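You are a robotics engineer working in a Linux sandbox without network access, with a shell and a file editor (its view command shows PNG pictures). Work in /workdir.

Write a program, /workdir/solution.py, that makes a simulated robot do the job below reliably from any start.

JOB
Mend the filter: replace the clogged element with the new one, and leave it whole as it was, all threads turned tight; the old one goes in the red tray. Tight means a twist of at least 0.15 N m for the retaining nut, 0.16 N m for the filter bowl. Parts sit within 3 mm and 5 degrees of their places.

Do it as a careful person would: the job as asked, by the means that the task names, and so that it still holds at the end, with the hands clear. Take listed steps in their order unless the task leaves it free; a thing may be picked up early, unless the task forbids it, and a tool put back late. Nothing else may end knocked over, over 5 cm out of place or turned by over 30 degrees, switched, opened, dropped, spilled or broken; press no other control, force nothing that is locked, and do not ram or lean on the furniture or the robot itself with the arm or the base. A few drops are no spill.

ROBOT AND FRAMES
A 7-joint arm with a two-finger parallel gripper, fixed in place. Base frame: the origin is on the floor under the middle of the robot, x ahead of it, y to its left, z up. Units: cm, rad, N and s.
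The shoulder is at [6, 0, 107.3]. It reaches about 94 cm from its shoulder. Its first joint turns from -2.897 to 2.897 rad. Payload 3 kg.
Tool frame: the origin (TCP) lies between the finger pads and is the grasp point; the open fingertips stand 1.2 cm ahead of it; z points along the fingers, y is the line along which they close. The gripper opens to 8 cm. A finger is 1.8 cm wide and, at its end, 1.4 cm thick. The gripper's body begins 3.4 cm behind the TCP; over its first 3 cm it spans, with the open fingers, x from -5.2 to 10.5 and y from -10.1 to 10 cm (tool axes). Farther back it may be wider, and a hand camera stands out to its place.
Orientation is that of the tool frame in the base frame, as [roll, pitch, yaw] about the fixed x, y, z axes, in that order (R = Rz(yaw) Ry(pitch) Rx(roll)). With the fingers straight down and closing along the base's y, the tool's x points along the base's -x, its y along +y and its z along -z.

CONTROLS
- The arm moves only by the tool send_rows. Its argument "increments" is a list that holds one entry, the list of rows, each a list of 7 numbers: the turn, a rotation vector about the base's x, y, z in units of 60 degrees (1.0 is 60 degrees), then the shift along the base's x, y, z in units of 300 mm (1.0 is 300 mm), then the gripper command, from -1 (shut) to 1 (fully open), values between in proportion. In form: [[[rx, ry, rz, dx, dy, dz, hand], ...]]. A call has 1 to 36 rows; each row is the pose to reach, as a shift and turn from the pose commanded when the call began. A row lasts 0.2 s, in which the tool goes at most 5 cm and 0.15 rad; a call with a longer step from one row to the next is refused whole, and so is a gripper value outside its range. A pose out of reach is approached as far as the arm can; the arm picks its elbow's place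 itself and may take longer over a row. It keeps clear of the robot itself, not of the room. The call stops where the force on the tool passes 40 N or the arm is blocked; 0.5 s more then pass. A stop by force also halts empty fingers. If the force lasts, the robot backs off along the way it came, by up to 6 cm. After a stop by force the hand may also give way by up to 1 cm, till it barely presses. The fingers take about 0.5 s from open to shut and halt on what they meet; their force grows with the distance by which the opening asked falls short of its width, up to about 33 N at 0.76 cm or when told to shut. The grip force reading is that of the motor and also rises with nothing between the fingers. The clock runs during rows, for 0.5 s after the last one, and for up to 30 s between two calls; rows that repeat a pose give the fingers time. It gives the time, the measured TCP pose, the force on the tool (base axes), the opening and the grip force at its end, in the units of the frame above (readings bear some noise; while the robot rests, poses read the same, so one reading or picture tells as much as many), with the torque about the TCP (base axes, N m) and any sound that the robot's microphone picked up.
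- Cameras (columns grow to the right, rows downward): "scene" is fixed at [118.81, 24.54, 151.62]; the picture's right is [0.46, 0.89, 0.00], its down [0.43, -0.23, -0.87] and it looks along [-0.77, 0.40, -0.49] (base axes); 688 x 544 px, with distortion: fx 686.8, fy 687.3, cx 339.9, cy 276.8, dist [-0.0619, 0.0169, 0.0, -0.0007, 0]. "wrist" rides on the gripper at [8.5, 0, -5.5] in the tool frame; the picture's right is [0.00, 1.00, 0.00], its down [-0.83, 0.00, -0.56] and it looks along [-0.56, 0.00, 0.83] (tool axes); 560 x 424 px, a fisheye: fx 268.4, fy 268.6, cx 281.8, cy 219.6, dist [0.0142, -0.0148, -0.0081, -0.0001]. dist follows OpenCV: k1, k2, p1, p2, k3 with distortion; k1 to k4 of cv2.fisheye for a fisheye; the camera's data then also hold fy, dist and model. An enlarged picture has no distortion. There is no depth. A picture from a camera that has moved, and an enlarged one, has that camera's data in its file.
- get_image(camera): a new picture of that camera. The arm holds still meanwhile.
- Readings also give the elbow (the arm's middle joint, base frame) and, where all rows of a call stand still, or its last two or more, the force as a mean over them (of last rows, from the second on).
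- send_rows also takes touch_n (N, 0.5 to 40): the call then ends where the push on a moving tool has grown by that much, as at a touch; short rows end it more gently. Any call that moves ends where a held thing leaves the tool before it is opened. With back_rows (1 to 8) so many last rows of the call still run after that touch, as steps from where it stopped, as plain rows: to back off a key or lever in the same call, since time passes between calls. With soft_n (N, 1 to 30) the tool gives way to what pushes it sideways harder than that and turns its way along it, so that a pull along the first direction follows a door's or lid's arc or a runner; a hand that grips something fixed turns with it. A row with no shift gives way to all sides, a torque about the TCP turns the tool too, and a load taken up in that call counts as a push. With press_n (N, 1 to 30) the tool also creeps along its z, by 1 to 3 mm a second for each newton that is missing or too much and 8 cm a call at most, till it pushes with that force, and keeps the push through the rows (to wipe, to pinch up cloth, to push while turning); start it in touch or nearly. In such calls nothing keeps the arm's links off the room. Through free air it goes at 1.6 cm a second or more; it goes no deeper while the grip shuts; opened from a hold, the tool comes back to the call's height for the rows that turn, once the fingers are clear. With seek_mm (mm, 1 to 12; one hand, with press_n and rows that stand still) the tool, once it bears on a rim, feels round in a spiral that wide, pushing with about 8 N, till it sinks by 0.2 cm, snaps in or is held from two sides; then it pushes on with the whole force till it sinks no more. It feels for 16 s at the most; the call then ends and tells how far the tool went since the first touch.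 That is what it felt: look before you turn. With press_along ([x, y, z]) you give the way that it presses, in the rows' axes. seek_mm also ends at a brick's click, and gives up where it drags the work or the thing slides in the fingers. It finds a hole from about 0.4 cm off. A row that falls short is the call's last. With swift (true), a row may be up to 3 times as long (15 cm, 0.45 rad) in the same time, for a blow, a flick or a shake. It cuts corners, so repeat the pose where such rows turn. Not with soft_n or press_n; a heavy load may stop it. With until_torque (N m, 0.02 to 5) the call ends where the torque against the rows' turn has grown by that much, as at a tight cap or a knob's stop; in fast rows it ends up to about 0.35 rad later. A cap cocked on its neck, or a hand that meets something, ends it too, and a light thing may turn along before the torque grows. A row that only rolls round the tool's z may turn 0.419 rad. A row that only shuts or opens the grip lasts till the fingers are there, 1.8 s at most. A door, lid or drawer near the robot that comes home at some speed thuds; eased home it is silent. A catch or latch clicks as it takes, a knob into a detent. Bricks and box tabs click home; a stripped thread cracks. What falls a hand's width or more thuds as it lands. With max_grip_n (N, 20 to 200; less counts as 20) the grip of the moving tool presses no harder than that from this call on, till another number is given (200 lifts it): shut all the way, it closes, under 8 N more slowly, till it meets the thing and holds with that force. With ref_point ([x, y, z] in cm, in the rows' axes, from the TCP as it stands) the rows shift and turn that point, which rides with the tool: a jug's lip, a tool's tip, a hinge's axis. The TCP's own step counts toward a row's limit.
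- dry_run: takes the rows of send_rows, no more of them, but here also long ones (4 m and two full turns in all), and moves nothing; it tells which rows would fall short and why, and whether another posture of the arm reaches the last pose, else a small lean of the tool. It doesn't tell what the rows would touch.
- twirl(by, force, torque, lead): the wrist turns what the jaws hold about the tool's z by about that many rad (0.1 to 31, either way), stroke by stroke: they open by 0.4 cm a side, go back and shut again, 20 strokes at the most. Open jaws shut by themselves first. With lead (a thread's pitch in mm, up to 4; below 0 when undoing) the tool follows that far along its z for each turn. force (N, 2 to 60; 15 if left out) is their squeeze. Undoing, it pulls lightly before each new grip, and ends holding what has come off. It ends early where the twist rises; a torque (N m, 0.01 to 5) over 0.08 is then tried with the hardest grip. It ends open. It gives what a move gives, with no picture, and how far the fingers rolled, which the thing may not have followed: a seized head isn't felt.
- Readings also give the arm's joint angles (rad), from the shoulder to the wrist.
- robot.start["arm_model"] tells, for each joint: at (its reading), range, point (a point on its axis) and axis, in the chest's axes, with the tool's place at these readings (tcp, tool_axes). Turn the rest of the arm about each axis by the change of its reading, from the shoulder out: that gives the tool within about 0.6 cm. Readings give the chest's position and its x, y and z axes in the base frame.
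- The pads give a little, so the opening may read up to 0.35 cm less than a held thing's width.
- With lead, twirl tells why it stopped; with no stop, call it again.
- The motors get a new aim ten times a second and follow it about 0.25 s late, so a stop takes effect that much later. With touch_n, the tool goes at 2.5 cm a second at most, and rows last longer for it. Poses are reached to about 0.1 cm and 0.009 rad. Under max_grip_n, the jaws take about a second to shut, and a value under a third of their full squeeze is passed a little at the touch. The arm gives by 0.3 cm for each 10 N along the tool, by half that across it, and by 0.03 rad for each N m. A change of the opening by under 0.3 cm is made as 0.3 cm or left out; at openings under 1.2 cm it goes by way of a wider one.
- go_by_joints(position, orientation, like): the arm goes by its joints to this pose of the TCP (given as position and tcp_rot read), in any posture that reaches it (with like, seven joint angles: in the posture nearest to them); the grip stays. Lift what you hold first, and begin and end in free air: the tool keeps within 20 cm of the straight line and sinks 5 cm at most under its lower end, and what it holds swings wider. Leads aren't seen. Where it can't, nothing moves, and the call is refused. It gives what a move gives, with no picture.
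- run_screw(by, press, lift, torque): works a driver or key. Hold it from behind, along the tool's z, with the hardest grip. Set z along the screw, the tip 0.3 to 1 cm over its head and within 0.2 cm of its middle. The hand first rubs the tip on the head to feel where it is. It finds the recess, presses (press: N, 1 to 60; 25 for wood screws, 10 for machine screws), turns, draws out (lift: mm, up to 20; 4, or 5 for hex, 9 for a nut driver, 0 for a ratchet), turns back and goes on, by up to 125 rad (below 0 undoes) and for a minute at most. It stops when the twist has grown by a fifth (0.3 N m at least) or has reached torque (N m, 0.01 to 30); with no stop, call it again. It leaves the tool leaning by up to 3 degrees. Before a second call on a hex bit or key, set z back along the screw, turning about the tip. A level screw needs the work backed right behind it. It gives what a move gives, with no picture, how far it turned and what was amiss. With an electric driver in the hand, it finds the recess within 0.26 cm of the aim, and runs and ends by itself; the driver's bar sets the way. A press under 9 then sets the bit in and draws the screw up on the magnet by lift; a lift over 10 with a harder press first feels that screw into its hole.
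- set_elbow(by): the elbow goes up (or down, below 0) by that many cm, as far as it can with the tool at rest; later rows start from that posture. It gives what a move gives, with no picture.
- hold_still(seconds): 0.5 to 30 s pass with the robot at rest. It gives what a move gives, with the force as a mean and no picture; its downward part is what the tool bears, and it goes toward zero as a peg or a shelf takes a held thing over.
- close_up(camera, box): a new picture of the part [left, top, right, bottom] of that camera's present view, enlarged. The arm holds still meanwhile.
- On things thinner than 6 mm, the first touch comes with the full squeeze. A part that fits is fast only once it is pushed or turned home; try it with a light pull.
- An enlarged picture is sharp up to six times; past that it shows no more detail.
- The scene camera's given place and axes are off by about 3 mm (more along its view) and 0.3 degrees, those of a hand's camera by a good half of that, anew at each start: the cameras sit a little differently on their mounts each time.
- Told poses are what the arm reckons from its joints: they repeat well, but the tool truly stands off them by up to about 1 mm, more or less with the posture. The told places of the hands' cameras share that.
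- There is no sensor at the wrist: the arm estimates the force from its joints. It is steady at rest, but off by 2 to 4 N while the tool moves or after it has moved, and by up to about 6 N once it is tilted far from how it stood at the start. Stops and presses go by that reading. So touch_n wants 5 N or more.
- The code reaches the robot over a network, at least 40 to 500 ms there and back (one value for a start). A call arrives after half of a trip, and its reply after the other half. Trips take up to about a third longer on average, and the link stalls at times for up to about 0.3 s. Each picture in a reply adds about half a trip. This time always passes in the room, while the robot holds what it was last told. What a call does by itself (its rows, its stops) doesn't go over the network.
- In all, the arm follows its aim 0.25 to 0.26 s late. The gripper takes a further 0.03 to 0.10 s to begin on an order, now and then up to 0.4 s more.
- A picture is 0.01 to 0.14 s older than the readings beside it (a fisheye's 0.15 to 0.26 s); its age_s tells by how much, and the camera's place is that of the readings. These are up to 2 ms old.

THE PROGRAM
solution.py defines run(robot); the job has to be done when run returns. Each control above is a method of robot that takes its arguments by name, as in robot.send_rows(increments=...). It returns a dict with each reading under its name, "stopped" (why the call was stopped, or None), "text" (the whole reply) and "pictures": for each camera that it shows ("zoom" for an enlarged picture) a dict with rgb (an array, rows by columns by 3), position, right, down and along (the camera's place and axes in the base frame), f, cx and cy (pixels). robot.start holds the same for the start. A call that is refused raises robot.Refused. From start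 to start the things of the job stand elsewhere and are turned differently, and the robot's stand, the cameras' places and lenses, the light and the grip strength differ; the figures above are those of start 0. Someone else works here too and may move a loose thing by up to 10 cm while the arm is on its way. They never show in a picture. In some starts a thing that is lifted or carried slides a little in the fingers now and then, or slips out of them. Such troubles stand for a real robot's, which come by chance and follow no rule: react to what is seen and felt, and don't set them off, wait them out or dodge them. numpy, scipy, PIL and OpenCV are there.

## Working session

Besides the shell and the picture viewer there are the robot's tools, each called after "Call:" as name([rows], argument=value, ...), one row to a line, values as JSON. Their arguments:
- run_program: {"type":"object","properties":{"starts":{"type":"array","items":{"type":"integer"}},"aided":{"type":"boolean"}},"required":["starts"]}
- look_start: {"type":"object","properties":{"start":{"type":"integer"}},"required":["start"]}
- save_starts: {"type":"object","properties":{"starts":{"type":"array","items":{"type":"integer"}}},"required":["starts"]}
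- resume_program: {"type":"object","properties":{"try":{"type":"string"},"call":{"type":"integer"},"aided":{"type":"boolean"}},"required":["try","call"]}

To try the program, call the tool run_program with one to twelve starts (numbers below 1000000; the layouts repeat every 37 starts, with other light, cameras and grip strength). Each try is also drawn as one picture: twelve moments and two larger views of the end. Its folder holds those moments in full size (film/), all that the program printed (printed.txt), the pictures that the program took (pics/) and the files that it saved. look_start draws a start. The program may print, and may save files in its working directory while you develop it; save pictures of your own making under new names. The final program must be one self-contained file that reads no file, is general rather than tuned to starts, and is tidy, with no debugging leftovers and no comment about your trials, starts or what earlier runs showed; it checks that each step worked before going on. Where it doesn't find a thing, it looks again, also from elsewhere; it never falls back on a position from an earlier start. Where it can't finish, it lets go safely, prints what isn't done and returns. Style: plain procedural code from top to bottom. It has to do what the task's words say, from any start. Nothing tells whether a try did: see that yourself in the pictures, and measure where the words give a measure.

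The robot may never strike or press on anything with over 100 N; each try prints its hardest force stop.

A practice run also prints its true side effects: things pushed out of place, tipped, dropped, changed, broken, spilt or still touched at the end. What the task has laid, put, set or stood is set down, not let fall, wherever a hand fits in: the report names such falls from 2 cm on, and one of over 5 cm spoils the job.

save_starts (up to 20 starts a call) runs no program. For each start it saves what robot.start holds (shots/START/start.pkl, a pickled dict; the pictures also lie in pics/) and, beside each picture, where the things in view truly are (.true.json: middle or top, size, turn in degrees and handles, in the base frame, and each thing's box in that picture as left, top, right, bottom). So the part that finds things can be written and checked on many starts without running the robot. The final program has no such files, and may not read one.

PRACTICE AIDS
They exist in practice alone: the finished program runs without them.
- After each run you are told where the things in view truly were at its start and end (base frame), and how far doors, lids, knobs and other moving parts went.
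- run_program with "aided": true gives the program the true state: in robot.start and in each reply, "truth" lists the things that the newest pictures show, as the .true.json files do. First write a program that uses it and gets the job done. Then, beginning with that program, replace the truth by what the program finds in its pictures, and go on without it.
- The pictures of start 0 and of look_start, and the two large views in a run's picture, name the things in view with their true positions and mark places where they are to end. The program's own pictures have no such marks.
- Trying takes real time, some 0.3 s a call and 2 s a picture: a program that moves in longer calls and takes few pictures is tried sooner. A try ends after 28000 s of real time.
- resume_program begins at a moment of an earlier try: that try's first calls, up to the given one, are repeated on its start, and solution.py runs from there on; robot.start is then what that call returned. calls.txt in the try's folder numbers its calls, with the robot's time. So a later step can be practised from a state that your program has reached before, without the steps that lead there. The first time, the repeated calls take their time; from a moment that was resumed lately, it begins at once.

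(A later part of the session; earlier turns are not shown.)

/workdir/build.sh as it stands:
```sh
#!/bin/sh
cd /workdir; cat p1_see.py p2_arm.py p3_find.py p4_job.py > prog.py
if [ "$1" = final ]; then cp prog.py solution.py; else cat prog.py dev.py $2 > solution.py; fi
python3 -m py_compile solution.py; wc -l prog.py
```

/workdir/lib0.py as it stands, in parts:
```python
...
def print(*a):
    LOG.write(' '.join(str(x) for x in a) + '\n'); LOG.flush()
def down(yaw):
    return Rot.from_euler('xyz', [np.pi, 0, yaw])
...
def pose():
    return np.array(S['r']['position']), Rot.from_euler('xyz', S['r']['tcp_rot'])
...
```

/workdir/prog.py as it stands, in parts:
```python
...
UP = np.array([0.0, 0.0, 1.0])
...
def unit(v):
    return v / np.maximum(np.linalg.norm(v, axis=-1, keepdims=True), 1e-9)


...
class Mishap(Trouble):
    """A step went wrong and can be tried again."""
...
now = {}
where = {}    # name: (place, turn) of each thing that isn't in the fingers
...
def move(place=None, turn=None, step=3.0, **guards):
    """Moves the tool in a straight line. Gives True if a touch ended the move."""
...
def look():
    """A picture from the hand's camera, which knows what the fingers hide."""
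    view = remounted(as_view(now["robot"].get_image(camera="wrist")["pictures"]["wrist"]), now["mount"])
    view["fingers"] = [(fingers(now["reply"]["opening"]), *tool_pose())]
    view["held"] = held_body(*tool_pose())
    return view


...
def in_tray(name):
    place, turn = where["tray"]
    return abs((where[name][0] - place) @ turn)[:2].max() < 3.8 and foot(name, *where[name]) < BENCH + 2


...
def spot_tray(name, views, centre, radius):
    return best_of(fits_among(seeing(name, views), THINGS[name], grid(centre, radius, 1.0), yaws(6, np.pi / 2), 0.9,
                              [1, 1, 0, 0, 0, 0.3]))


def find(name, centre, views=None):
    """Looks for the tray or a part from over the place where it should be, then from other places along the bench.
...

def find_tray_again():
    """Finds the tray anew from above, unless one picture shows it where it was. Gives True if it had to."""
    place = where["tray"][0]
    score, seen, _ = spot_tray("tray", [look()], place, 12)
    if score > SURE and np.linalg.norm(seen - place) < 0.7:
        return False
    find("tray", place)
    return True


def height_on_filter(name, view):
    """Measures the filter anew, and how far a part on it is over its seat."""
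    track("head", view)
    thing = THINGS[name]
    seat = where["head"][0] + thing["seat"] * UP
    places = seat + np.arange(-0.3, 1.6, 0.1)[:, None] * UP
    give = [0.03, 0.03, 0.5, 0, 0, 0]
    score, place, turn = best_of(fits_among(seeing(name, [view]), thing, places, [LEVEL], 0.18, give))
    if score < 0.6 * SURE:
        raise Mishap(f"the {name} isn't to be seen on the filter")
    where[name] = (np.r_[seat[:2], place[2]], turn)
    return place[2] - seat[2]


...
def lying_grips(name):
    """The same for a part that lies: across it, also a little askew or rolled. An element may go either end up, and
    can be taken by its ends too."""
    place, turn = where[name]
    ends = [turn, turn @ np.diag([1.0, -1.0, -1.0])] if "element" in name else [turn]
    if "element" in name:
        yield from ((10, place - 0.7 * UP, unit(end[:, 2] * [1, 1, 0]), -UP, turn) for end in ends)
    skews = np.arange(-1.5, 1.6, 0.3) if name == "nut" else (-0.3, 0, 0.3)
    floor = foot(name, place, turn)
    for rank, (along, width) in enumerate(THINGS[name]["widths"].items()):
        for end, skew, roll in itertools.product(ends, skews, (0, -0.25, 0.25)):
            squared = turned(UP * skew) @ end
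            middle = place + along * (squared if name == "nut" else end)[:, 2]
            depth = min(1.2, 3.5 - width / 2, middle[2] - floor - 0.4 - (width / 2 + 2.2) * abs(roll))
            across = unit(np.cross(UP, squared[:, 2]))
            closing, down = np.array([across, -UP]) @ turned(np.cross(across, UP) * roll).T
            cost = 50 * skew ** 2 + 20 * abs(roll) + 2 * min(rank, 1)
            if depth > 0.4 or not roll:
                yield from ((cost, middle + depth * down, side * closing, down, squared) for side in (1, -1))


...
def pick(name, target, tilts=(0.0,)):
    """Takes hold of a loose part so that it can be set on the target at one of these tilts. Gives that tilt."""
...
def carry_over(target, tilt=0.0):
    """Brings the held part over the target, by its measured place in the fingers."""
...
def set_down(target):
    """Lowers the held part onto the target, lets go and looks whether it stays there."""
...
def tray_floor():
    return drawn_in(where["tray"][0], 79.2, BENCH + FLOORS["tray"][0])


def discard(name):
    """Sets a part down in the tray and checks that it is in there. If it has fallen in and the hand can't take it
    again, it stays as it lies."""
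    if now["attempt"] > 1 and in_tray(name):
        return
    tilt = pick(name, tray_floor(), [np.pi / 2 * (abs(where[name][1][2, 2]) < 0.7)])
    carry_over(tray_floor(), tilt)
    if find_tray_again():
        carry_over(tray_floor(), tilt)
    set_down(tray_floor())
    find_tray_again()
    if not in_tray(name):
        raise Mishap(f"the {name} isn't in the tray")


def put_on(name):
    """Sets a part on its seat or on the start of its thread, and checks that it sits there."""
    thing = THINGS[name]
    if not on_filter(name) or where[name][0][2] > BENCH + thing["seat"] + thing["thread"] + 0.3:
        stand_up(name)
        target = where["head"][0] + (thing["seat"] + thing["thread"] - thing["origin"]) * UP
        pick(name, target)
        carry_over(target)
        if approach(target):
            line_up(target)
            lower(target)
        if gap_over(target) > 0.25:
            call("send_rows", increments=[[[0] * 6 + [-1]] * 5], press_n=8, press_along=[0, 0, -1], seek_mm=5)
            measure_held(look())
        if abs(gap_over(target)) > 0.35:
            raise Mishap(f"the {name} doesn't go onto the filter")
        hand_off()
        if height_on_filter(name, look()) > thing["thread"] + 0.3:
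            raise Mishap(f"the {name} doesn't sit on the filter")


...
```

Call:
run_program(starts=[2003,2117,2231,2345,2459,2573,2687,2801,2915,3029,3143,3257], aided=true)

```text
start 2003: the program ran to its end; ended at 1024 s after 330 calls; force stops 0; side effects: none; picture: runs/048_start2003/film.png
truly, at the start (base frame, cm): new element middle [59.2, 14.7, 76.6], turned -153.0 degrees; retaining nut middle [48.0, 20.3, 83.3], turned -90.0 degrees; filter bowl middle [48.0, 20.3, 82.7], turned -90.0 degrees; clogged element middle [48.0, 20.3, 79.8], turned -90.0 degrees; red tray top [50.0, 35.3, 74.4], turned 90.0 degrees; waste tray middle [50.0, 35.3, 75.7], turned -90.0 degrees; lens clip middle [37.0, 50.5, 74.9], turned -90.0 degrees; clamp ring middle [52.0, 46.0, 74.4], turned 90.0 degrees; long scan lens middle [44.5, 51.5, 75.3], turned -90.0 degrees; lens clip middle [37.0, 56.5, 74.9], turned -90.0 degrees; rotor nut middle [60.0, 46.0, 74.8], turned -90.0 degrees
truly, at the end (base frame, cm): new element middle [48.0, 20.4, 79.8], turned 147.0 degrees; retaining nut middle [48.0, 20.3, 83.3], turned 59.0 degrees; filter bowl middle [48.0, 20.3, 82.7], turned 114.0 degrees; clogged element middle [50.0, 35.4, 77.0], turned -91.0 degrees; red tray top [50.0, 35.3, 74.4], turned 90.0 degrees; waste tray middle [50.0, 35.3, 75.7], turned -90.0 degrees; clamp ring middle [52.0, 46.0, 74.4], turned 90.0 degrees; rotor nut middle [60.0, 46.0, 74.8], turned -90.0 degrees; long scan lens middle [44.5, 51.5, 75.3], turned -90.0 degrees; lens clip middle [37.0, 50.5, 74.9], turned -90.0 degrees; polygon mirror middle [52.0, 54.5, 74.6], turned -90.0 degrees; beam sensor middle [60.0, 54.5, 75.5], turned -90.0 degrees; leaflet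 middle [80.0, 30.3, 87.3], turned -75.0 degrees; lens clip middle [37.0, 56.5, 74.9], turned -90.0 degrees
truly, parts that move: air supply lever turns from 0 (shut) to 90 (open) degrees: 0 at the start, 0 to 0 on the way, 0 at the end
The filter is mended: new element in, nut and bowl tight, old element in the tray.

start 2117: the program ran to its end; ended at 1051 s after 374 calls; force stops 0; side effects: none; picture: runs/048_start2117/film.png
truly, at the start (base frame, cm): new element middle [41.3, 67.8, 76.6], turned 90.0 degrees; retaining nut middle [29.7, 68.0, 83.3], turned 0.0 degrees; filter bowl middle [29.7, 68.0, 82.7], turned 0.0 degrees; clogged element middle [29.7, 68.0, 79.8], turned 0.0 degrees; red tray top [14.7, 70.0, 74.4], turned 180.0 degrees; lens clip middle [-0.5, 57.0, 74.9], turned 0.0 degrees; waste tray middle [14.7, 70.0, 75.7], turned 0.0 degrees; long scan lens middle [-1.5, 64.5, 75.3], turned 0.0 degrees; lens clip middle [-6.5, 57.0, 74.9], turned 0.0 degrees; clamp ring middle [4.0, 72.0, 74.4], turned 180.0 degrees
truly, at the end (base frame, cm): new element middle [29.8, 68.0, 79.8], turned 91.0 degrees; retaining nut middle [29.7, 68.0, 83.3], turned -64.0 degrees; filter bowl middle [29.7, 68.0, 82.7], turned 155.0 degrees; clogged element middle [14.9, 70.0, 77.0], turned 150.0 degrees; red tray top [14.7, 70.0, 74.4], turned 180.0 degrees; waste tray middle [14.7, 70.0, 75.7], turned 0.0 degrees; lens clip middle [-0.5, 57.0, 74.9], turned 0.0 degrees; long scan lens middle [-1.5, 64.5, 75.3], turned 0.0 degrees; clamp ring middle [4.0, 72.0, 74.4], turned 180.0 degrees; lens clip middle [-6.5, 57.0, 74.9], turned 0.0 degrees; rotor nut middle [4.0, 80.0, 74.8], turned 0.0 degrees; polygon mirror middle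 [-4.5, 72.0, 74.6], turned 0.0 degrees; beam sensor middle [-4.5, 80.0, 75.5], turned 0.0 degrees; leaflet middle [23.8, 94.5, 87.3], turned 0.0 degrees
truly, parts that move: air supply lever turns from 0 (shut) to 90 (open) degrees: 0 at the start, 0 to 0 on the way, 0 at the end
Trying again, as the bowl slipped out of the fingers.
The filter is mended: new element in, nut and bowl tight, old element in the tray.

start 2231: the program ran to its end; ended at 1022 s after 329 calls; force stops 0; side effects: none; picture: runs/048_start2231/film.png
truly, at the start (base frame, cm): new element middle [40.8, 73.7, 76.6], turned 137.0 degrees; retaining nut middle [29.7, 68.0, 83.3], turned 0.0 degrees; filter bowl middle [29.7, 68.0, 82.7], turned 0.0 degrees; clogged element middle [29.7, 68.0, 79.8], turned 0.0 degrees; red tray top [14.7, 70.0, 74.4], turned 180.0 degrees
truly, at the end (base frame, cm): new element middle [29.7, 68.0, 79.8], turned 137.0 degrees; retaining nut middle [29.7, 68.0, 83.3], turned 7.0 degrees; filter bowl middle [29.7, 68.0, 82.7], turned 15.0 degrees; clogged element middle [14.7, 70.0, 77.0], turned 0.0 degrees; red tray top [14.7, 70.0, 74.4], turned 180.0 degrees; waste tray middle [14.7, 70.0, 75.7], turned 0.0 degrees; lens clip middle [-0.5, 57.0, 74.9], turned 0.0 degrees; long scan lens middle [-1.5, 64.5, 75.3], turned 0.0 degrees; clamp ring middle [4.0, 72.0, 74.4], turned 180.0 degrees; lens clip middle [-6.5, 57.0, 74.9], turned 0.0 degrees; rotor nut middle [4.0, 80.0, 74.8], turned 0.0 degrees; polygon mirror middle [-4.5, 72.0, 74.6], turned 0.0 degrees; beam sensor middle [-4.5, 80.0, 75.5], turned 0.0 degrees; leaflet middle [26.6, 98.9, 87.3], turned -15.0 degrees
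truly, parts that move: air supply lever turns from 0 (shut) to 90 (open) degrees: 0 at the start, 0 to 0 on the way, 0 at the end
The filter is mended: new element in, nut and bowl tight, old element in the tray.

start 2345: the program ran to its end; ended at 1070 s after 396 calls; force stops 0; side effects: element old was dropped, not set down; picture: runs/048_start2345/film.png
truly, at the start (base frame, cm): new element middle [36.5, 57.9, 76.6], turned -138.0 degrees; retaining nut middle [29.7, 68.0, 83.3], turned 0.0 degrees; filter bowl middle [29.7, 68.0, 82.7], turned 0.0 degrees; clogged element middle [29.7, 68.0, 79.8], turned 0.0 degrees; red tray top [14.7, 70.0, 74.4], turned 180.0 degrees
truly, at the end (base frame, cm): new element middle [29.7, 68.0, 79.8], turned -123.0 degrees; retaining nut middle [29.7, 68.0, 83.3], turned -35.0 degrees; filter bowl middle [29.7, 68.0, 82.7], turned 27.0 degrees; clogged element middle [13.6, 67.3, 76.4], turned -76.0 degrees; red tray top [14.7, 70.0, 74.4], turned 180.0 degrees; waste tray middle [14.7, 70.0, 75.7], turned 0.0 degrees; lens clip middle [-0.5, 57.0, 74.9], turned 0.0 degrees; long scan lens middle [-1.5, 64.5, 75.3], turned 0.0 degrees; clamp ring middle [4.0, 72.0, 74.4], turned 180.0 degrees; lens clip middle [-6.5, 57.0, 74.9], turned 0.0 degrees; rotor nut middle [4.0, 80.0, 74.8], turned 0.0 degrees; polygon mirror middle [-4.5, 72.0, 74.6], turned 0.0 degrees; beam sensor middle [-4.5, 80.0, 75.5], turned 0.0 degrees; leaflet middle [20.2, 96.6, 87.3], turned 4.0 degrees
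truly, parts that move: air supply lever turns from 0 (shut) to 90 (open) degrees: 0 at the start, 0 to 0 on the way, 0 at the end
Trying again, as the old element slipped out of the fingers.
Trying again, as the hand had no room to take the old element.
Trying again, as the bowl isn't where it was.
The filter is mended: new element in, nut and bowl tight, old element in the tray.

start 2459: the program ran to its end; ended at 1095 s after 359 calls; force stops 0; side effects: none; picture: runs/048_start2459/film.png
truly, at the start (base frame, cm): new element middle [42.2, 63.6, 76.6], turned -104.0 degrees; retaining nut middle [29.7, 68.0, 83.3], turned 0.0 degrees; filter bowl middle [29.7, 68.0, 82.7], turned 0.0 degrees; clogged element middle [29.7, 68.0, 79.8], turned 0.0 degrees; red tray top [14.7, 70.0, 74.4], turned -180.0 degrees; lens clip middle [-6.5, 57.0, 74.9], turned 0.0 degrees; lens clip middle [-0.5, 57.0, 74.9], turned 0.0 degrees
truly, at the end (base frame, cm): new element middle [29.7, 68.0, 79.8], turned -104.0 degrees; retaining nut middle [29.7, 68.0, 83.3], turned -7.0 degrees; filter bowl middle [29.7, 68.0, 82.7], turned 145.0 degrees; clogged element middle [14.7, 70.1, 77.0], turned 120.0 degrees; red tray top [14.7, 70.0, 74.4], turned 180.0 degrees; waste tray middle [14.7, 70.0, 75.7], turned 0.0 degrees; lens clip middle [-0.5, 57.0, 74.9], turned 0.0 degrees; long scan lens middle [-1.5, 64.5, 75.3], turned 0.0 degrees; clamp ring middle [4.0, 72.0, 74.4], turned -180.0 degrees; lens clip middle [-6.5, 57.0, 74.9], turned 0.0 degrees; rotor nut middle [4.0, 80.0, 74.8], turned 0.0 degrees; polygon mirror middle [-4.5, 72.0, 74.6], turned 0.0 degrees; beam sensor middle [-4.5, 80.0, 75.5], turned 0.0 degrees; leaflet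 middle [31.5, 91.7, 87.3], turned -2.0 degrees
truly, parts that move: air supply lever turns from 0 (shut) to 90 (open) degrees: 0 at the start, 0 to 0 on the way, 0 at the end
Trying again, as the bowl slipped out of the fingers.
Trying again, as something is in the way of the bowl.
The filter is mended: new element in, nut and bowl tight, old element in the tray.

start 2573: the program ran to its end; ended at 941 s after 333 calls; force stops 0; side effects: none; picture: runs/048_start2573/film.png
truly, at the start (base frame, cm): new element middle [61.9, 54.7, 76.6], turned -114.0 degrees; retaining nut middle [64.7, 43.0, 83.3], turned 0.0 degrees; filter bowl middle [64.7, 43.0, 82.7], turned 0.0 degrees; clogged element middle [64.7, 43.0, 79.8], turned 0.0 degrees; red tray top [49.7, 45.0, 74.4], turned 180.0 degrees; lens clip middle [34.5, 32.0, 74.9], turned 0.0 degrees; lens clip middle [28.5, 32.0, 74.9], turned 0.0 degrees; long scan lens middle [33.5, 39.5, 75.3], turned 0.0 degrees
truly, at the end (base frame, cm): new element middle [64.7, 43.0, 79.8], turned -144.0 degrees; retaining nut middle [64.7, 43.0, 83.3], turned -111.0 degrees; filter bowl middle [64.7, 43.0, 82.7], turned 20.0 degrees; clogged element middle [49.6, 45.1, 77.0], turned 0.0 degrees; red tray top [49.7, 45.0, 74.4], turned 180.0 degrees; waste tray middle [49.7, 45.0, 75.7], turned 0.0 degrees; clamp ring middle [39.0, 47.0, 74.4], turned 180.0 degrees; rotor nut middle [39.0, 55.0, 74.8], turned 0.0 degrees; long scan lens middle [33.5, 39.5, 75.3], turned 0.0 degrees; lens clip middle [34.5, 32.0, 74.9], turned 0.0 degrees; polygon mirror middle [30.5, 47.0, 74.6], turned 0.0 degrees; beam sensor middle [30.5, 55.0, 75.5], turned 0.0 degrees; lens clip middle [28.5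, 32.0, 74.9], turned 0.0 degrees; leaflet middle [54.2, 77.1, 87.3], turned 14.0 degrees
truly, parts that move: air supply lever turns from 0 (shut) to 90 (open) degrees: 0 at the start, 0 to 0 on the way, 0 at the end
The filter is mended: new element in, nut and bowl tight, old element in the tray.

start 2687: the program ran to its end; ended at 1076 s after 348 calls; force stops 0; side effects: none; picture: runs/048_start2687/film.png
truly, at the start (base frame, cm): new element middle [56.0, 63.2, 76.6], turned 109.0 degrees; retaining nut middle [29.7, 73.0, 83.3], turned 0.0 degrees; filter bowl middle [29.7, 73.0, 82.7], turned 0.0 degrees; clogged element middle [29.7, 73.0, 79.8], turned 0.0 degrees; red tray top [14.7, 75.0, 74.4], turned 180.0 degrees; lens clip middle [-6.5, 62.0, 74.9], turned 0.0 degrees; lens clip middle [-0.5, 62.0, 74.9], turned 0.0 degrees; long scan lens middle [-1.5, 69.5, 75.3], turned 0.0 degrees
truly, at the end (base frame, cm): new element middle [29.7, 73.0, 79.8], turned 94.0 degrees; retaining nut middle [29.7, 73.0, 83.3], turned -23.0 degrees; filter bowl middle [29.7, 73.0, 82.7], turned 15.0 degrees; clogged element middle [14.7, 75.0, 77.0], turned 0.0 degrees; red tray top [14.7, 75.0, 74.4], turned 180.0 degrees; lens clip middle [-0.5, 62.0, 74.9], turned 0.0 degrees; waste tray middle [14.7, 75.0, 75.7], turned 0.0 degrees; long scan lens middle [-1.5, 69.5, 75.3], turned 0.0 degrees; clamp ring middle [4.0, 77.0, 74.4], turned 180.0 degrees; lens clip middle [-6.5, 62.0, 74.9], turned 0.0 degrees; polygon mirror middle [-4.5, 77.0, 74.6], turned 0.0 degrees; rotor nut middle [4.0, 85.0, 74.8], turned 0.0 degrees; beam sensor middle [-4.5, 85.0, 75.5], turned 0.0 degrees
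truly, parts that move: air supply lever turns from 0 (shut) to 90 (open) degrees: 0 at the start, 0 to 0 on the way, 0 at the end
Trying again, as the bowl slipped out of the fingers.
The filter is mended: new element in, nut and bowl tight, old element in the tray.

start 2801: the program ran to its end; ended at 1038 s after 334 calls; force stops 0; side effects: none; picture: runs/048_start2801/film.png
truly, at the start (base frame, cm): new element middle [45.3, 61.4, 76.6], turned 29.0 degrees; retaining nut middle [34.7, 73.0, 83.3], turned 0.0 degrees; filter bowl middle [34.7, 73.0, 82.7], turned 0.0 degrees; clogged element middle [34.7, 73.0, 79.8], turned 0.0 degrees; red tray top [19.7, 75.0, 74.4], turned -180.0 degrees
truly, at the end (base frame, cm): new element middle [34.7, 73.0, 79.8], turned 29.0 degrees; retaining nut middle [34.7, 73.0, 83.3], turned -12.0 degrees; filter bowl middle [34.7, 73.0, 82.7], turned 14.0 degrees; clogged element middle [19.8, 75.2, 77.0], turned 150.0 degrees; red tray top [19.7, 75.0, 74.4], turned 180.0 degrees; lens clip middle [4.5, 62.0, 74.9], turned 0.0 degrees; waste tray middle [19.7, 75.0, 75.7], turned 0.0 degrees; long scan lens middle [3.5, 69.5, 75.3], turned 0.0 degrees; lens clip middle [-1.5, 62.0, 74.9], turned 0.0 degrees; clamp ring middle [9.0, 77.0, 74.4], turned -180.0 degrees; polygon mirror middle [0.5, 77.0, 74.6], turned 0.0 degrees; rotor nut middle [9.0, 85.0, 74.8], turned 0.0 degrees; beam sensor middle [0.5, 85.0, 75.5], turned 0.0 degrees
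truly, parts that move: air supply lever turns from 0 (shut) to 90 (open) degrees: 0 at the start, 0 to 0 on the way, 0 at the end
Trying again, as the bowl slipped out of the fingers.
The filter is mended: new element in, nut and bowl tight, old element in the tray.

start 2915: the program ran to its end; ended at 1073 s after 370 calls; force stops 0; side effects: none; picture: runs/048_start2915/film.png
truly, at the start (base frame, cm): new element middle [25.2, 66.1, 76.6], turned 127.0 degrees; retaining nut middle [19.7, 78.0, 83.3], turned 0.0 degrees; filter bowl middle [19.7, 78.0, 82.7], turned 0.0 degrees; clogged element middle [19.7, 78.0, 79.8], turned 0.0 degrees; red tray top [4.7, 80.0, 74.4], turned -180.0 degrees; lens clip middle [-10.5, 67.0, 74.9], turned 0.0 degrees
truly, at the end (base frame, cm): new element middle [19.7, 78.0, 79.8], turned 171.0 degrees; retaining nut middle [19.7, 78.0, 83.3], turned -22.0 degrees; filter bowl middle [19.7, 78.0, 82.7], turned -169.0 degrees; clogged element middle [4.8, 79.2, 77.0], turned 132.0 degrees; red tray top [4.7, 80.0, 74.4], turned -180.0 degrees; lens clip middle [-10.5, 67.0, 74.9], turned 0.0 degrees; waste tray middle [4.7, 80.0, 75.7], turned 0.0 degrees; long scan lens middle [-11.5, 74.5, 75.3], turned 0.0 degrees; lens clip middle [-16.5, 67.0, 74.9], turned 0.0 degrees; clamp ring middle [-6.0, 82.0, 74.4], turned -180.0 degrees; polygon mirror middle [-14.5, 82.0, 74.6], turned 0.0 degrees; rotor nut middle [-6.0, 90.0, 74.8], turned 0.0 degrees; beam sensor middle [-14.5, 90.0, 75.5], turned 0.0 degrees
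truly, parts that move: air supply lever turns from 0 (shut) to 90 (open) degrees: 0 at the start, 0 to 0 on the way, 0 at the end
Trying again, as the old element slipped out of the fingers.
Trying again, as the old element slipped out of the fingers.
The filter is mended: new element in, nut and bowl tight, old element in the tray.

start 3029: the program ran to its end; ended at 1056 s after 331 calls; force stops 0; side effects: none; picture: runs/048_start3029/film.png
truly, at the start (base frame, cm): new element middle [48.7, 66.6, 76.6], turned 73.0 degrees; retaining nut middle [34.7, 63.0, 83.3], turned 0.0 degrees; filter bowl middle [34.7, 63.0, 82.7], turned 0.0 degrees; clogged element middle [34.7, 63.0, 79.8], turned 0.0 degrees; red tray top [19.7, 65.0, 74.4], turned 180.0 degrees; lens clip middle [-1.5, 52.0, 74.9], turned 0.0 degrees; lens clip middle [4.5, 52.0, 74.9], turned 0.0 degrees; long scan lens middle [3.5, 59.5, 75.3], turned 0.0 degrees
truly, at the end (base frame, cm): new element middle [34.8, 63.0, 79.8], turned 58.0 degrees; filter bowl middle [34.7, 63.0, 82.7], turned 44.0 degrees; clogged element middle [19.8, 65.0, 77.0], turned 15.0 degrees; red tray top [19.7, 65.0, 74.4], turned 180.0 degrees; waste tray middle [19.7, 65.0, 75.7], turned 0.0 degrees; clamp ring middle [9.0, 67.0, 74.4], turned 180.0 degrees; long scan lens middle [3.5, 59.5, 75.3], turned 0.0 degrees; lens clip middle [4.5, 52.0, 74.9], turned 0.0 degrees; rotor nut middle [9.0, 75.0, 74.8], turned 0.0 degrees; polygon mirror middle [0.5, 67.0, 74.6], turned 0.0 degrees; lens clip middle [-1.5, 52.0, 74.9], turned 0.0 degrees; beam sensor middle [0.5, 75.0, 75.5], turned 0.0 degrees; leaflet middle [30.4, 98.6, 87.3], turned -13.0 degrees
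truly, parts that move: air supply lever turns from 0 (shut) to 90 (open) degrees: 0 at the start, 0 to 0 on the way, 0 at the end
The filter is mended: new element in, nut and bowl tight, old element in the tray.

start 3143: the program ran to its end; ended at 1046 s after 328 calls; force stops 0; side effects: none; picture: runs/048_start3143/film.png
truly, at the start (base frame, cm): new element middle [51.0, 64.7, 76.6], turned -144.0 degrees; retaining nut middle [29.7, 73.0, 83.3], turned 0.0 degrees; filter bowl middle [29.7, 73.0, 82.7], turned 0.0 degrees; clogged element middle [29.7, 73.0, 79.8], turned 0.0 degrees; red tray top [14.7, 75.0, 74.4], turned 180.0 degrees; lens clip middle [-6.5, 62.0, 74.9], turned 0.0 degrees; lens clip middle [-0.5, 62.0, 74.9], turned 0.0 degrees
truly, at the end (base frame, cm): new element middle [29.7, 73.0, 79.8], turned -129.0 degrees; retaining nut middle [29.7, 73.0, 83.3], turned 168.0 degrees; filter bowl middle [29.7, 73.0, 82.7], turned 27.0 degrees; clogged element middle [14.8, 75.1, 77.0], turned 150.0 degrees; red tray top [14.7, 75.0, 74.4], turned 180.0 degrees; lens clip middle [-0.5, 62.0, 74.9], turned 0.0 degrees; waste tray middle [14.7, 75.0, 75.7], turned 0.0 degrees; long scan lens middle [-1.5, 69.5, 75.3], turned 0.0 degrees; clamp ring middle [4.0, 77.0, 74.4], turned 180.0 degrees; lens clip middle [-6.5, 62.0, 74.9], turned 0.0 degrees; polygon mirror middle [-4.5, 77.0, 74.6], turned 0.0 degrees; rotor nut middle [4.0, 85.0, 74.8], turned 0.0 degrees; beam sensor middle [-4.5, 85.0, 75.5], turned 0.0 degrees
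truly, parts that move: air supply lever turns from 0 (shut) to 90 (open) degrees: 0 at the start, 0 to 0 on the way, 0 at the end
The filter is mended: new element in, nut and bowl tight, old element in the tray.

start 3257: the program ran to its end; ended at 994 s after 333 calls; force stops 0; side effects: none; picture: runs/048_start3257/film.png
truly, at the start (base frame, cm): new element middle [34.2, 62.1, 76.6], turned -8.0 degrees; retaining nut middle [12.5, 62.4, 83.3], turned -45.0 degrees; filter bowl middle [12.5, 62.4, 82.7], turned -45.0 degrees; clogged element middle [12.5, 62.4, 79.8], turned -45.0 degrees; red tray top [3.3, 74.5, 74.4], turned 135.0 degrees
truly, at the end (base frame, cm): new element middle [12.5, 62.5, 79.8], turned -38.0 degrees; retaining nut middle [12.5, 62.4, 83.3], turned -144.0 degrees; filter bowl middle [12.5, 62.4, 82.7], turned -19.0 degrees; clogged element middle [3.4, 74.5, 77.0], turned -45.0 degrees; red tray top [3.3, 74.5, 74.4], turned 135.0 degrees; waste tray middle [3.3, 74.5, 75.7], turned -45.0 degrees; clamp ring middle [-2.8, 83.4, 74.4], turned 135.0 degrees; lens clip middle [-16.6, 76.0, 74.9], turned -45.0 degrees; long scan lens middle [-12.0, 82.0, 75.3], turned -45.0 degrees; leaflet middle [24.0, 88.2, 87.3], turned -43.0 degrees; rotor nut middle [2.8, 89.1, 74.8], turned -45.0 degrees; lens clip middle [-20.9, 80.3, 74.9], turned -45.0 degrees; polygon mirror middle [-8.8, 89.4, 74.6], turned -45.0 degrees; beam sensor middle [-3.2, 95.1, 75.5], turned -45.0 degrees
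truly, parts that move: air supply lever turns from 0 (shut) to 90 (open) degrees: 0 at the start, 0 to 0 on the way, 0 at the end
The filter is mended: new element in, nut and bowl tight, old element in the tray.
```

```bash
cd /workdir && grep "height nut" runs/048_start3029/log.txt | tail -1 | cut -c1-120; grep -B6 -A12 "discard Mishap('the old element slipped" runs/048_start2345/log.txt | grep -v "tray (\|track head" | sed 's/  */ /g' | cut -c1-170; grep -A4 "discard Mishap('the old element slipped" runs/048_start2915/log.txt | grep "find old\|spot old" | cut -c1-150; t=$(grep "> find old" runs/048_start2345/log.txt | head -1 | awk '{print $1}'); awk -v t=$t '$2>=t-4 && $2<=t+1' runs/048_start2345/calls.txt; grep -B12 "in the way of the bowl" runs/048_start2459/log.txt | head -13 | sed 's/  */ /g' | cut -c1-170
```

```text
 807.1  height nut -0.05 0.81 true [34.7, 63.0, 83.3] tilt 0 yaw 18.0
 425.2 height old element -0.03 0.99 true [29.7, 68.0, 79.8] tilt 0 yaw 0.0
 428.3 height old element -0.04 0.93 true [29.7, 68.0, 79.8] tilt 0 yaw 0.0
 431.6 reached old element [29.71, 68.11, 81.53]
 434.7 hold None 3.90 22.70
 439.4 * send_rows (15.93 69.83 89.06) op 0.00 F (-0.20 -1.10 1.50) T 0.11 q3 0.5 q7 -0.5 el 126 stopped in row 11: the held thing left the tool; the command
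 439.4 ! discard Mishap('the old element slipped out of the fingers')
 439.4 > recover
 441.7 > find old element [15.93, 69.82, 87.31]
 456.2 spot old element (0.56 [13.56, 67.28, 76.5] ax[0.97, 0.23, -0.03]) true [13.6, 67.3, 76.4] tilt 90 yaw -76.0
 474.0 spot old element (0.61 [13.55, 67.29, 76.4] ax[0.97, 0.23, -0.0]) true [13.6, 67.3, 76.4] tilt 90 yaw -76.0
 474.0 > discard old element
 474.0 > make_room old element
 474.0 free spot nut [25.7, 58.09, 74.0]
 474.0 grip [15.5, 58.2, 76.03] ax[0.02, 0.08, -1.0] roll 0.10 tilt 0.00
 474.0 grip [15.5, 58.2, 76.03] ax[0.02, 0.08, -1.0] roll 0.10 tilt 0.00
 484.3 track nut True 1.00 ([15.66, 58.2, 74.91] ax[-0.0, -0.0, 1.0]) true [15.6, 58.1, 74.9] tilt 0 yaw 28.0
 489.2 track nut True 0.99 ([15.65, 58.17, 74.91] ax[-0.0, -0.0, 1.0]) true [15.6, 58.1, 74.9] tilt 0 yaw 28.0
 492.5 track nut True 0.99 ([15.65, 58.16, 74.91] ax[-0.0, -0.0, 1.0]) true [15.6, 58.1, 74.9] tilt 0 yaw 28.0
 463.4  > find old element [19.73, 78.06, 86.88]
 479.1   spot old element (0.97 [19.81, 77.99, 79.76] ax[-0.01, 0.0, 1.0]) true [19.7, 78.0, 79.8] tilt 0 yaw -21.0
 505.5  > find old element [19.75, 77.98, 86.98]
 520.8   spot old element (0.98 [19.75, 78.06, 79.76] ax[-0.0, -0.01, 1.0]) true [19.7, 78.0, 79.8] tilt 0 yaw -19.0
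129 439.4 s send_rows
130 440.5 s send_rows
131 441.7 s send_rows
 213.0 height bowl 0.55 0.97 true [29.7, 68.0, 83.3] tilt 0 yaw 153.0
 214.8 track head True 0.80 ([29.68, 67.99, 74.0] ax[0.0, 0.0, 1.0]) 
 214.8 height bowl 0.56 0.96 true [29.7, 68.0, 83.3] tilt 0 yaw 153.0
 216.7 track head True 0.80 ([29.68, 68.0, 74.0] ax[0.0, 0.0, 1.0]) 
 216.7 height bowl 0.55 0.96 true [29.7, 68.0, 83.3] tilt 0 yaw 153.0
 220.7 reached bowl [29.72, 67.97, 88.25]
 225.2 hold None 3.30 23.10
 227.6 > put_aside
 227.6 free spot bowl [15.68, 58.0, 74.0]
 233.7 held bowl ([-0.1, 0.01, 5.07] ax[0.0, 0.0, -1.0]) score 0.78 ([15.68, 58.12, 90.54] ax[-0.0, -0.0, 1.0]) true [15.7, 58.1, 90.7] tilt 0 yaw 174.0
 241.9 * send_rows (15.64 57.92 85.85) op 3.23 F (-1.10 -0.50 2.50) T 0.00 q3 0.4 q7 0.3 el 132 stopped in row 3: the force on the tool changed by as much a
 241.9 lower gap 1.27
 241.9 ! put_aside Mishap('something is in the way of the bowl')
```

```bash
cd /workdir && python3 - <<'E'
import re
def rep(s,a,b):
    assert s.count(a)==1,(a,s.count(a))
    return s.replace(a,b)
s=open('p3_find.py').read()
a=s.index('def find_tray_again'); b=s.index('def height_on_filter'); s=s[:a]+s[b:]
open('p3_find.py','w').write(s)
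s=open('p4_job.py').read()
s=rep(s,'''    can be taken by its ends too."""''','''    can be taken by its ends too, if need be so high up that the fingers stay over the tray's rim."""''')
s=rep(s,'''        yield from ((10, place - 0.7 * UP, unit(end[:, 2] * [1, 1, 0]), -UP, turn) for end in ends)
''','''        for end, rise in itertools.product(ends, (-0.7, 1.3, 1.45)):
            yield 12 + 3 * rise, place + rise * UP, unit(end[:, 2] * [1, 1, 0]), -UP, turn
''')
a=s.index('def discard'); b=s.index('def put_on')
s=s[:a]+'''def discard(name):
    """Sets a part down in the tray and checks that it is in there. If it has fallen in, the step is done anew."""
    find("tray", where["tray"][0])
    if now["attempt"] > 3 and in_tray(name):
        print(f"The {name} fell into the tray, and the hand can't take it again to set it down.")
        return
    tilt = pick(name, tray_floor(), [np.pi / 2 * (abs(where[name][1][2, 2]) < 0.7)])
    move(now["aim"][0] + 4.2 * UP, step=1.5)
    carry_over(tray_floor(), tilt)
    score, *pose = spot_tray("tray", [look()], where["tray"][0], 12)
    if score > 0.65 and np.linalg.norm(pose[0] - where["tray"][0]) > 0.7:
        where["tray"] = tuple(pose)
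        carry_over(tray_floor(), tilt)
    set_down(tray_floor())
    find("tray", where["tray"][0])
    if not in_tray(name):
        raise Mishap(f"the {name} isn't in the tray")


'''+s[b:]
open('p4_job.py','w').write(s)
E
./build.sh; awk 'length>120' prog.py; timeout 550 python3 mc5.py
```

```text
1195 prog.py
('anywhere', 'across') 65
('anywhere', 'ends only') 7
('anywhere', 'none') 24
('wall in', 'ends only') 85
('wall in', 'none') 11
('wall out', 'across') 12
('wall out', 'ends only') 72
('wall out', 'none') 12
```

```bash
cd /workdir && ls && cat build.sh && cat resume.py && cat drop.py && cat dev.py && wc -l p*.py
```

```text
__pycache__
bak
body.py
body_survey.py
build.sh
data.py
dbg.py
dev.py
dims.py
drop.py
ends.py
finds.py
geo.py
held.py
lg.sh
lib0.py
mc.py
mc2.py
mc3.py
mc4.py
mc5.py
mont.py
old_p4.py
ov.py
p1_see.py
p2_arm.py
p3_find.py
p4_job.py
pics
prog.py
reg.py
resume.py
runs
shots
shots.py
solution.py
start0
v
#!/bin/sh
cd /workdir; cat p1_see.py p2_arm.py p3_find.py p4_job.py > prog.py
if [ "$1" = final ]; then cp prog.py solution.py; else cat prog.py dev.py $2 > solution.py; fi
python3 -m py_compile solution.py; wc -l prog.py
"""resume.py run call [python]: builds solution.py that goes on from that call of that run"""
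import sys,pickle,base64,os
d,call='runs/'+sys.argv[1],int(sys.argv[2])
P=pickle.load(open(d+'/shots.pkl','rb')); s=[s for s in P['shots'] if s['n']<=call][-1]
print(s['n'],s['reply']['time_s'],s['held'] and s['held'][0],{k:v[0].round(1).tolist() for k,v in s['where'].items()})
blob=base64.b64encode(pickle.dumps(dict(where=s['where'],held=s['held'],mount=s['mount'],taken=P['taken'],clutter=P['clutter']))).decode()
open('/tmp/res.py','w').write('''
import base64 as _b
def survey():
    S=_pickle.loads(_b.b64decode(%r))
    where.update(S.pop('where')); now.update(S); now['opening']=0 if now['held'] else now['reply']['opening']
    %s
_discard=discard
def discard(name):
    if not in_tray(name): _discard(name)
'''%(blob,sys.argv[3] if len(sys.argv)>3 else 'pass'))
os.system('./build.sh x /tmp/res.py')

_rng = [None]; _dropped = set(); _DROP = {"nut", "old element", "new element", "bowl"}
_line_up = line_up
def line_up(target):
    name = now['held'][0]
    if _rng[0] is None: _rng[0] = np.random.default_rng(int(abs(where['head'][0]).sum() * 1e4))
    if name in _DROP and name not in _dropped:
        _dropped.add(name); r = _rng[0]
        axis = where['head'][0]; p, R = now['aim']
        spot = target if np.linalg.norm((target - axis)[:2]) > 1 else axis + 8 * unit(free_spot(name) - axis)
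        share = r.uniform(0.6, 1); spot = axis + share * (spot - axis)
        lean = turned(np.cross(UP, unit((p - SHOULDER) * [1, 1, 0])) * -r.uniform(0.1, 0.6))
        move(np.r_[spot[:2], p[2] + 1], lean @ R)
        _log('DROP', name, held_pose(*tool_pose()))
        call('send_rows', increments=[[[0] * 6 + [1]] * 4 + [[0] * 6 + [-1]] * 4])
        move()
    return _line_up(target)


# ======== development hooks
import time as _time, pickle as _pickle
_LOG = open('log.txt', 'w')
def _f(x):
    if isinstance(x, np.ndarray):
        if x.shape == (3, 3): return 'ax' + str(x[:, 2].round(2).tolist())
        return str(x.round(2).tolist()) if x.size < 8 else 'arr'
    if isinstance(x, (float, np.floating)): return '%.2f' % x
    if isinstance(x, (tuple, list)): return '(' + ' '.join(_f(v) for v in x[:6]) + ')'
    if isinstance(x, dict): return '.'
    return getattr(x, '__name__', None) or str(x)
_depth = [0]; _truth = {}; _n = [0]
def _log(*a):
    _LOG.write('%6.1f %s%s\n' % (now['reply']['time_s'] if 'reply' in now else 0, ' ' * _depth[0], ' '.join(_f(v) for v in a))); _LOG.flush()
_NAMES = {'bowl': 'filter bowl', 'nut': 'retaining nut', 'old element': 'clogged element', 'new element': 'new element', 'tray': 'red tray'}
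def _t(name):
    t = _truth.get(_NAMES.get(name))
    return 'true %s tilt %s yaw %s' % (t.get('centre') or t.get('top'), t.get('tilt'), t.get('yaw')) if t else ''
def _wrap(name, enter=False, after=None):
    g = globals()[name]
    def w(*a, **k):
        if enter: _log('>', name, *a); _depth[0] += 1
        try: r = g(*a, **k)
        except BaseException as e:
            if enter: _depth[0] -= 1
            _log('!', name, repr(e)); raise
        if enter: _depth[0] -= 1
        if after: after(r, *a, **k)
        return r
    globals()[name] = w
def _call(r, control, **k):
    p = now['reply']
    extra = [l for l in p['text'].split('\n') if any(s in l for s in ('out of reach', 'sound', 'heard', 'rolled', 'strokes', 'crack', 'thud', 'click'))]
    if 'seek_mm' in k: extra.append(p['text'][:300].replace('\n', ' | '))
    if control != 'send_rows' or r or extra or _VERBOSE:
        _log('  *', control, p['position'], 'op', p['opening'], 'F', p['force'], 'T', p['ft_torque'][2], 'q3 %.1f q7 %.1f el %.0f' % (p['joint angles'][2], p['joint angles'][6], p['elbow'][2]), r[:60], *extra)
_VERBOSE = False
_last = [0]
_wrap('call', after=_call)
_wrap('best_of', after=lambda r, *a, **k: _last.__setitem__(0, r[0]))
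_wrap('track', after=lambda r, name, *a: _log('track', name, r, _last[0], where[name], _t(name)))
_wrap('height_on_filter', after=lambda r, name, *a: _log('height', name, r, _last[0], _t(name)))
_wrap('spot_part', after=lambda r, name, *a: _log('spot', name, r, _t(name)))
_wrap('spot_tray', after=lambda r, *a: _log('spot tray', r, _t('tray')))
def _mh(r, view):
    name = now['held'][0]; hp = held_pose(*tool_pose())
    _log('held', name, now['held'][1:], 'score', fine_match(seeing(name, [view]), THINGS[name], *hp), hp, _t(name))
_wrap('measure_held', after=_mh)
_wrap('lower', after=lambda r, t, **k: _log('lower gap', r))
_wrap('best_grip', after=lambda r, *a: r and _log('grip', r[0], r[1], 'roll', wrist_roll(r[0], r[1]), 'tilt', r[3]))
_wrap('free_spot', after=lambda r, name, *a: _log('free spot', name, r))
_wrap('reach_round', after=lambda r, *a: _log('reached', a[0], tool_pose()[0]))
_wrap('take_hold', after=lambda r, *a: _log('hold', r, now['reply']['opening'], now['reply']['finger_force']))
_wrap('find_filter', after=lambda r: _log('filter', where['head'][0], 'mount', now['mount'] * [1, 1, 1, 1e3, 1e3, 1e3], _t('bowl')))
_wrap('find_board', after=lambda r, v: _log('board', where.get('board')))
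for _k in ('take_off', 'discard', 'put_on', 'screw_on', 'put_aside', 'recover', 'find', 'stand_up', 'withdraw', 'face', 'make_room', 'check_tray'):
    _wrap(_k, True)
class _Spy:
    def __init__(s, robot): s._r = robot
    def __getattr__(s, k):
        v = getattr(s._r, k)
        if not callable(v) or k == 'Refused': return v
        def f(**kw):
            _n[0] += 1
            r = v(**kw)
            if k == 'get_image':
                _truth.clear(); _truth.update({t['name']: t for t in r.get('truth', [])})
                _SHOTS.append(dict(n=_n[0], reply={q: w for q, w in now['reply'].items() if q not in ('pictures', 'text', 'truth', 'arm_model')}, where=dict(where), held=now['held'], mount=now['mount'].copy(), truth=dict(_truth), camera=kw['camera']))
            return r
        return f
_SHOTS = []
_run = run
def run(robot):
    try: _run(_Spy(robot))
    finally:
        _log('cpu', _time.process_time())
        _pickle.dump(dict(shots=_SHOTS, taken=now['taken'], clutter=now['clutter']), open('shots.pkl', 'wb'))
   294 p1_see.py
   235 p2_arm.py
   210 p3_find.py
   456 p4_job.py
  1195 prog.py
  2390 total
```

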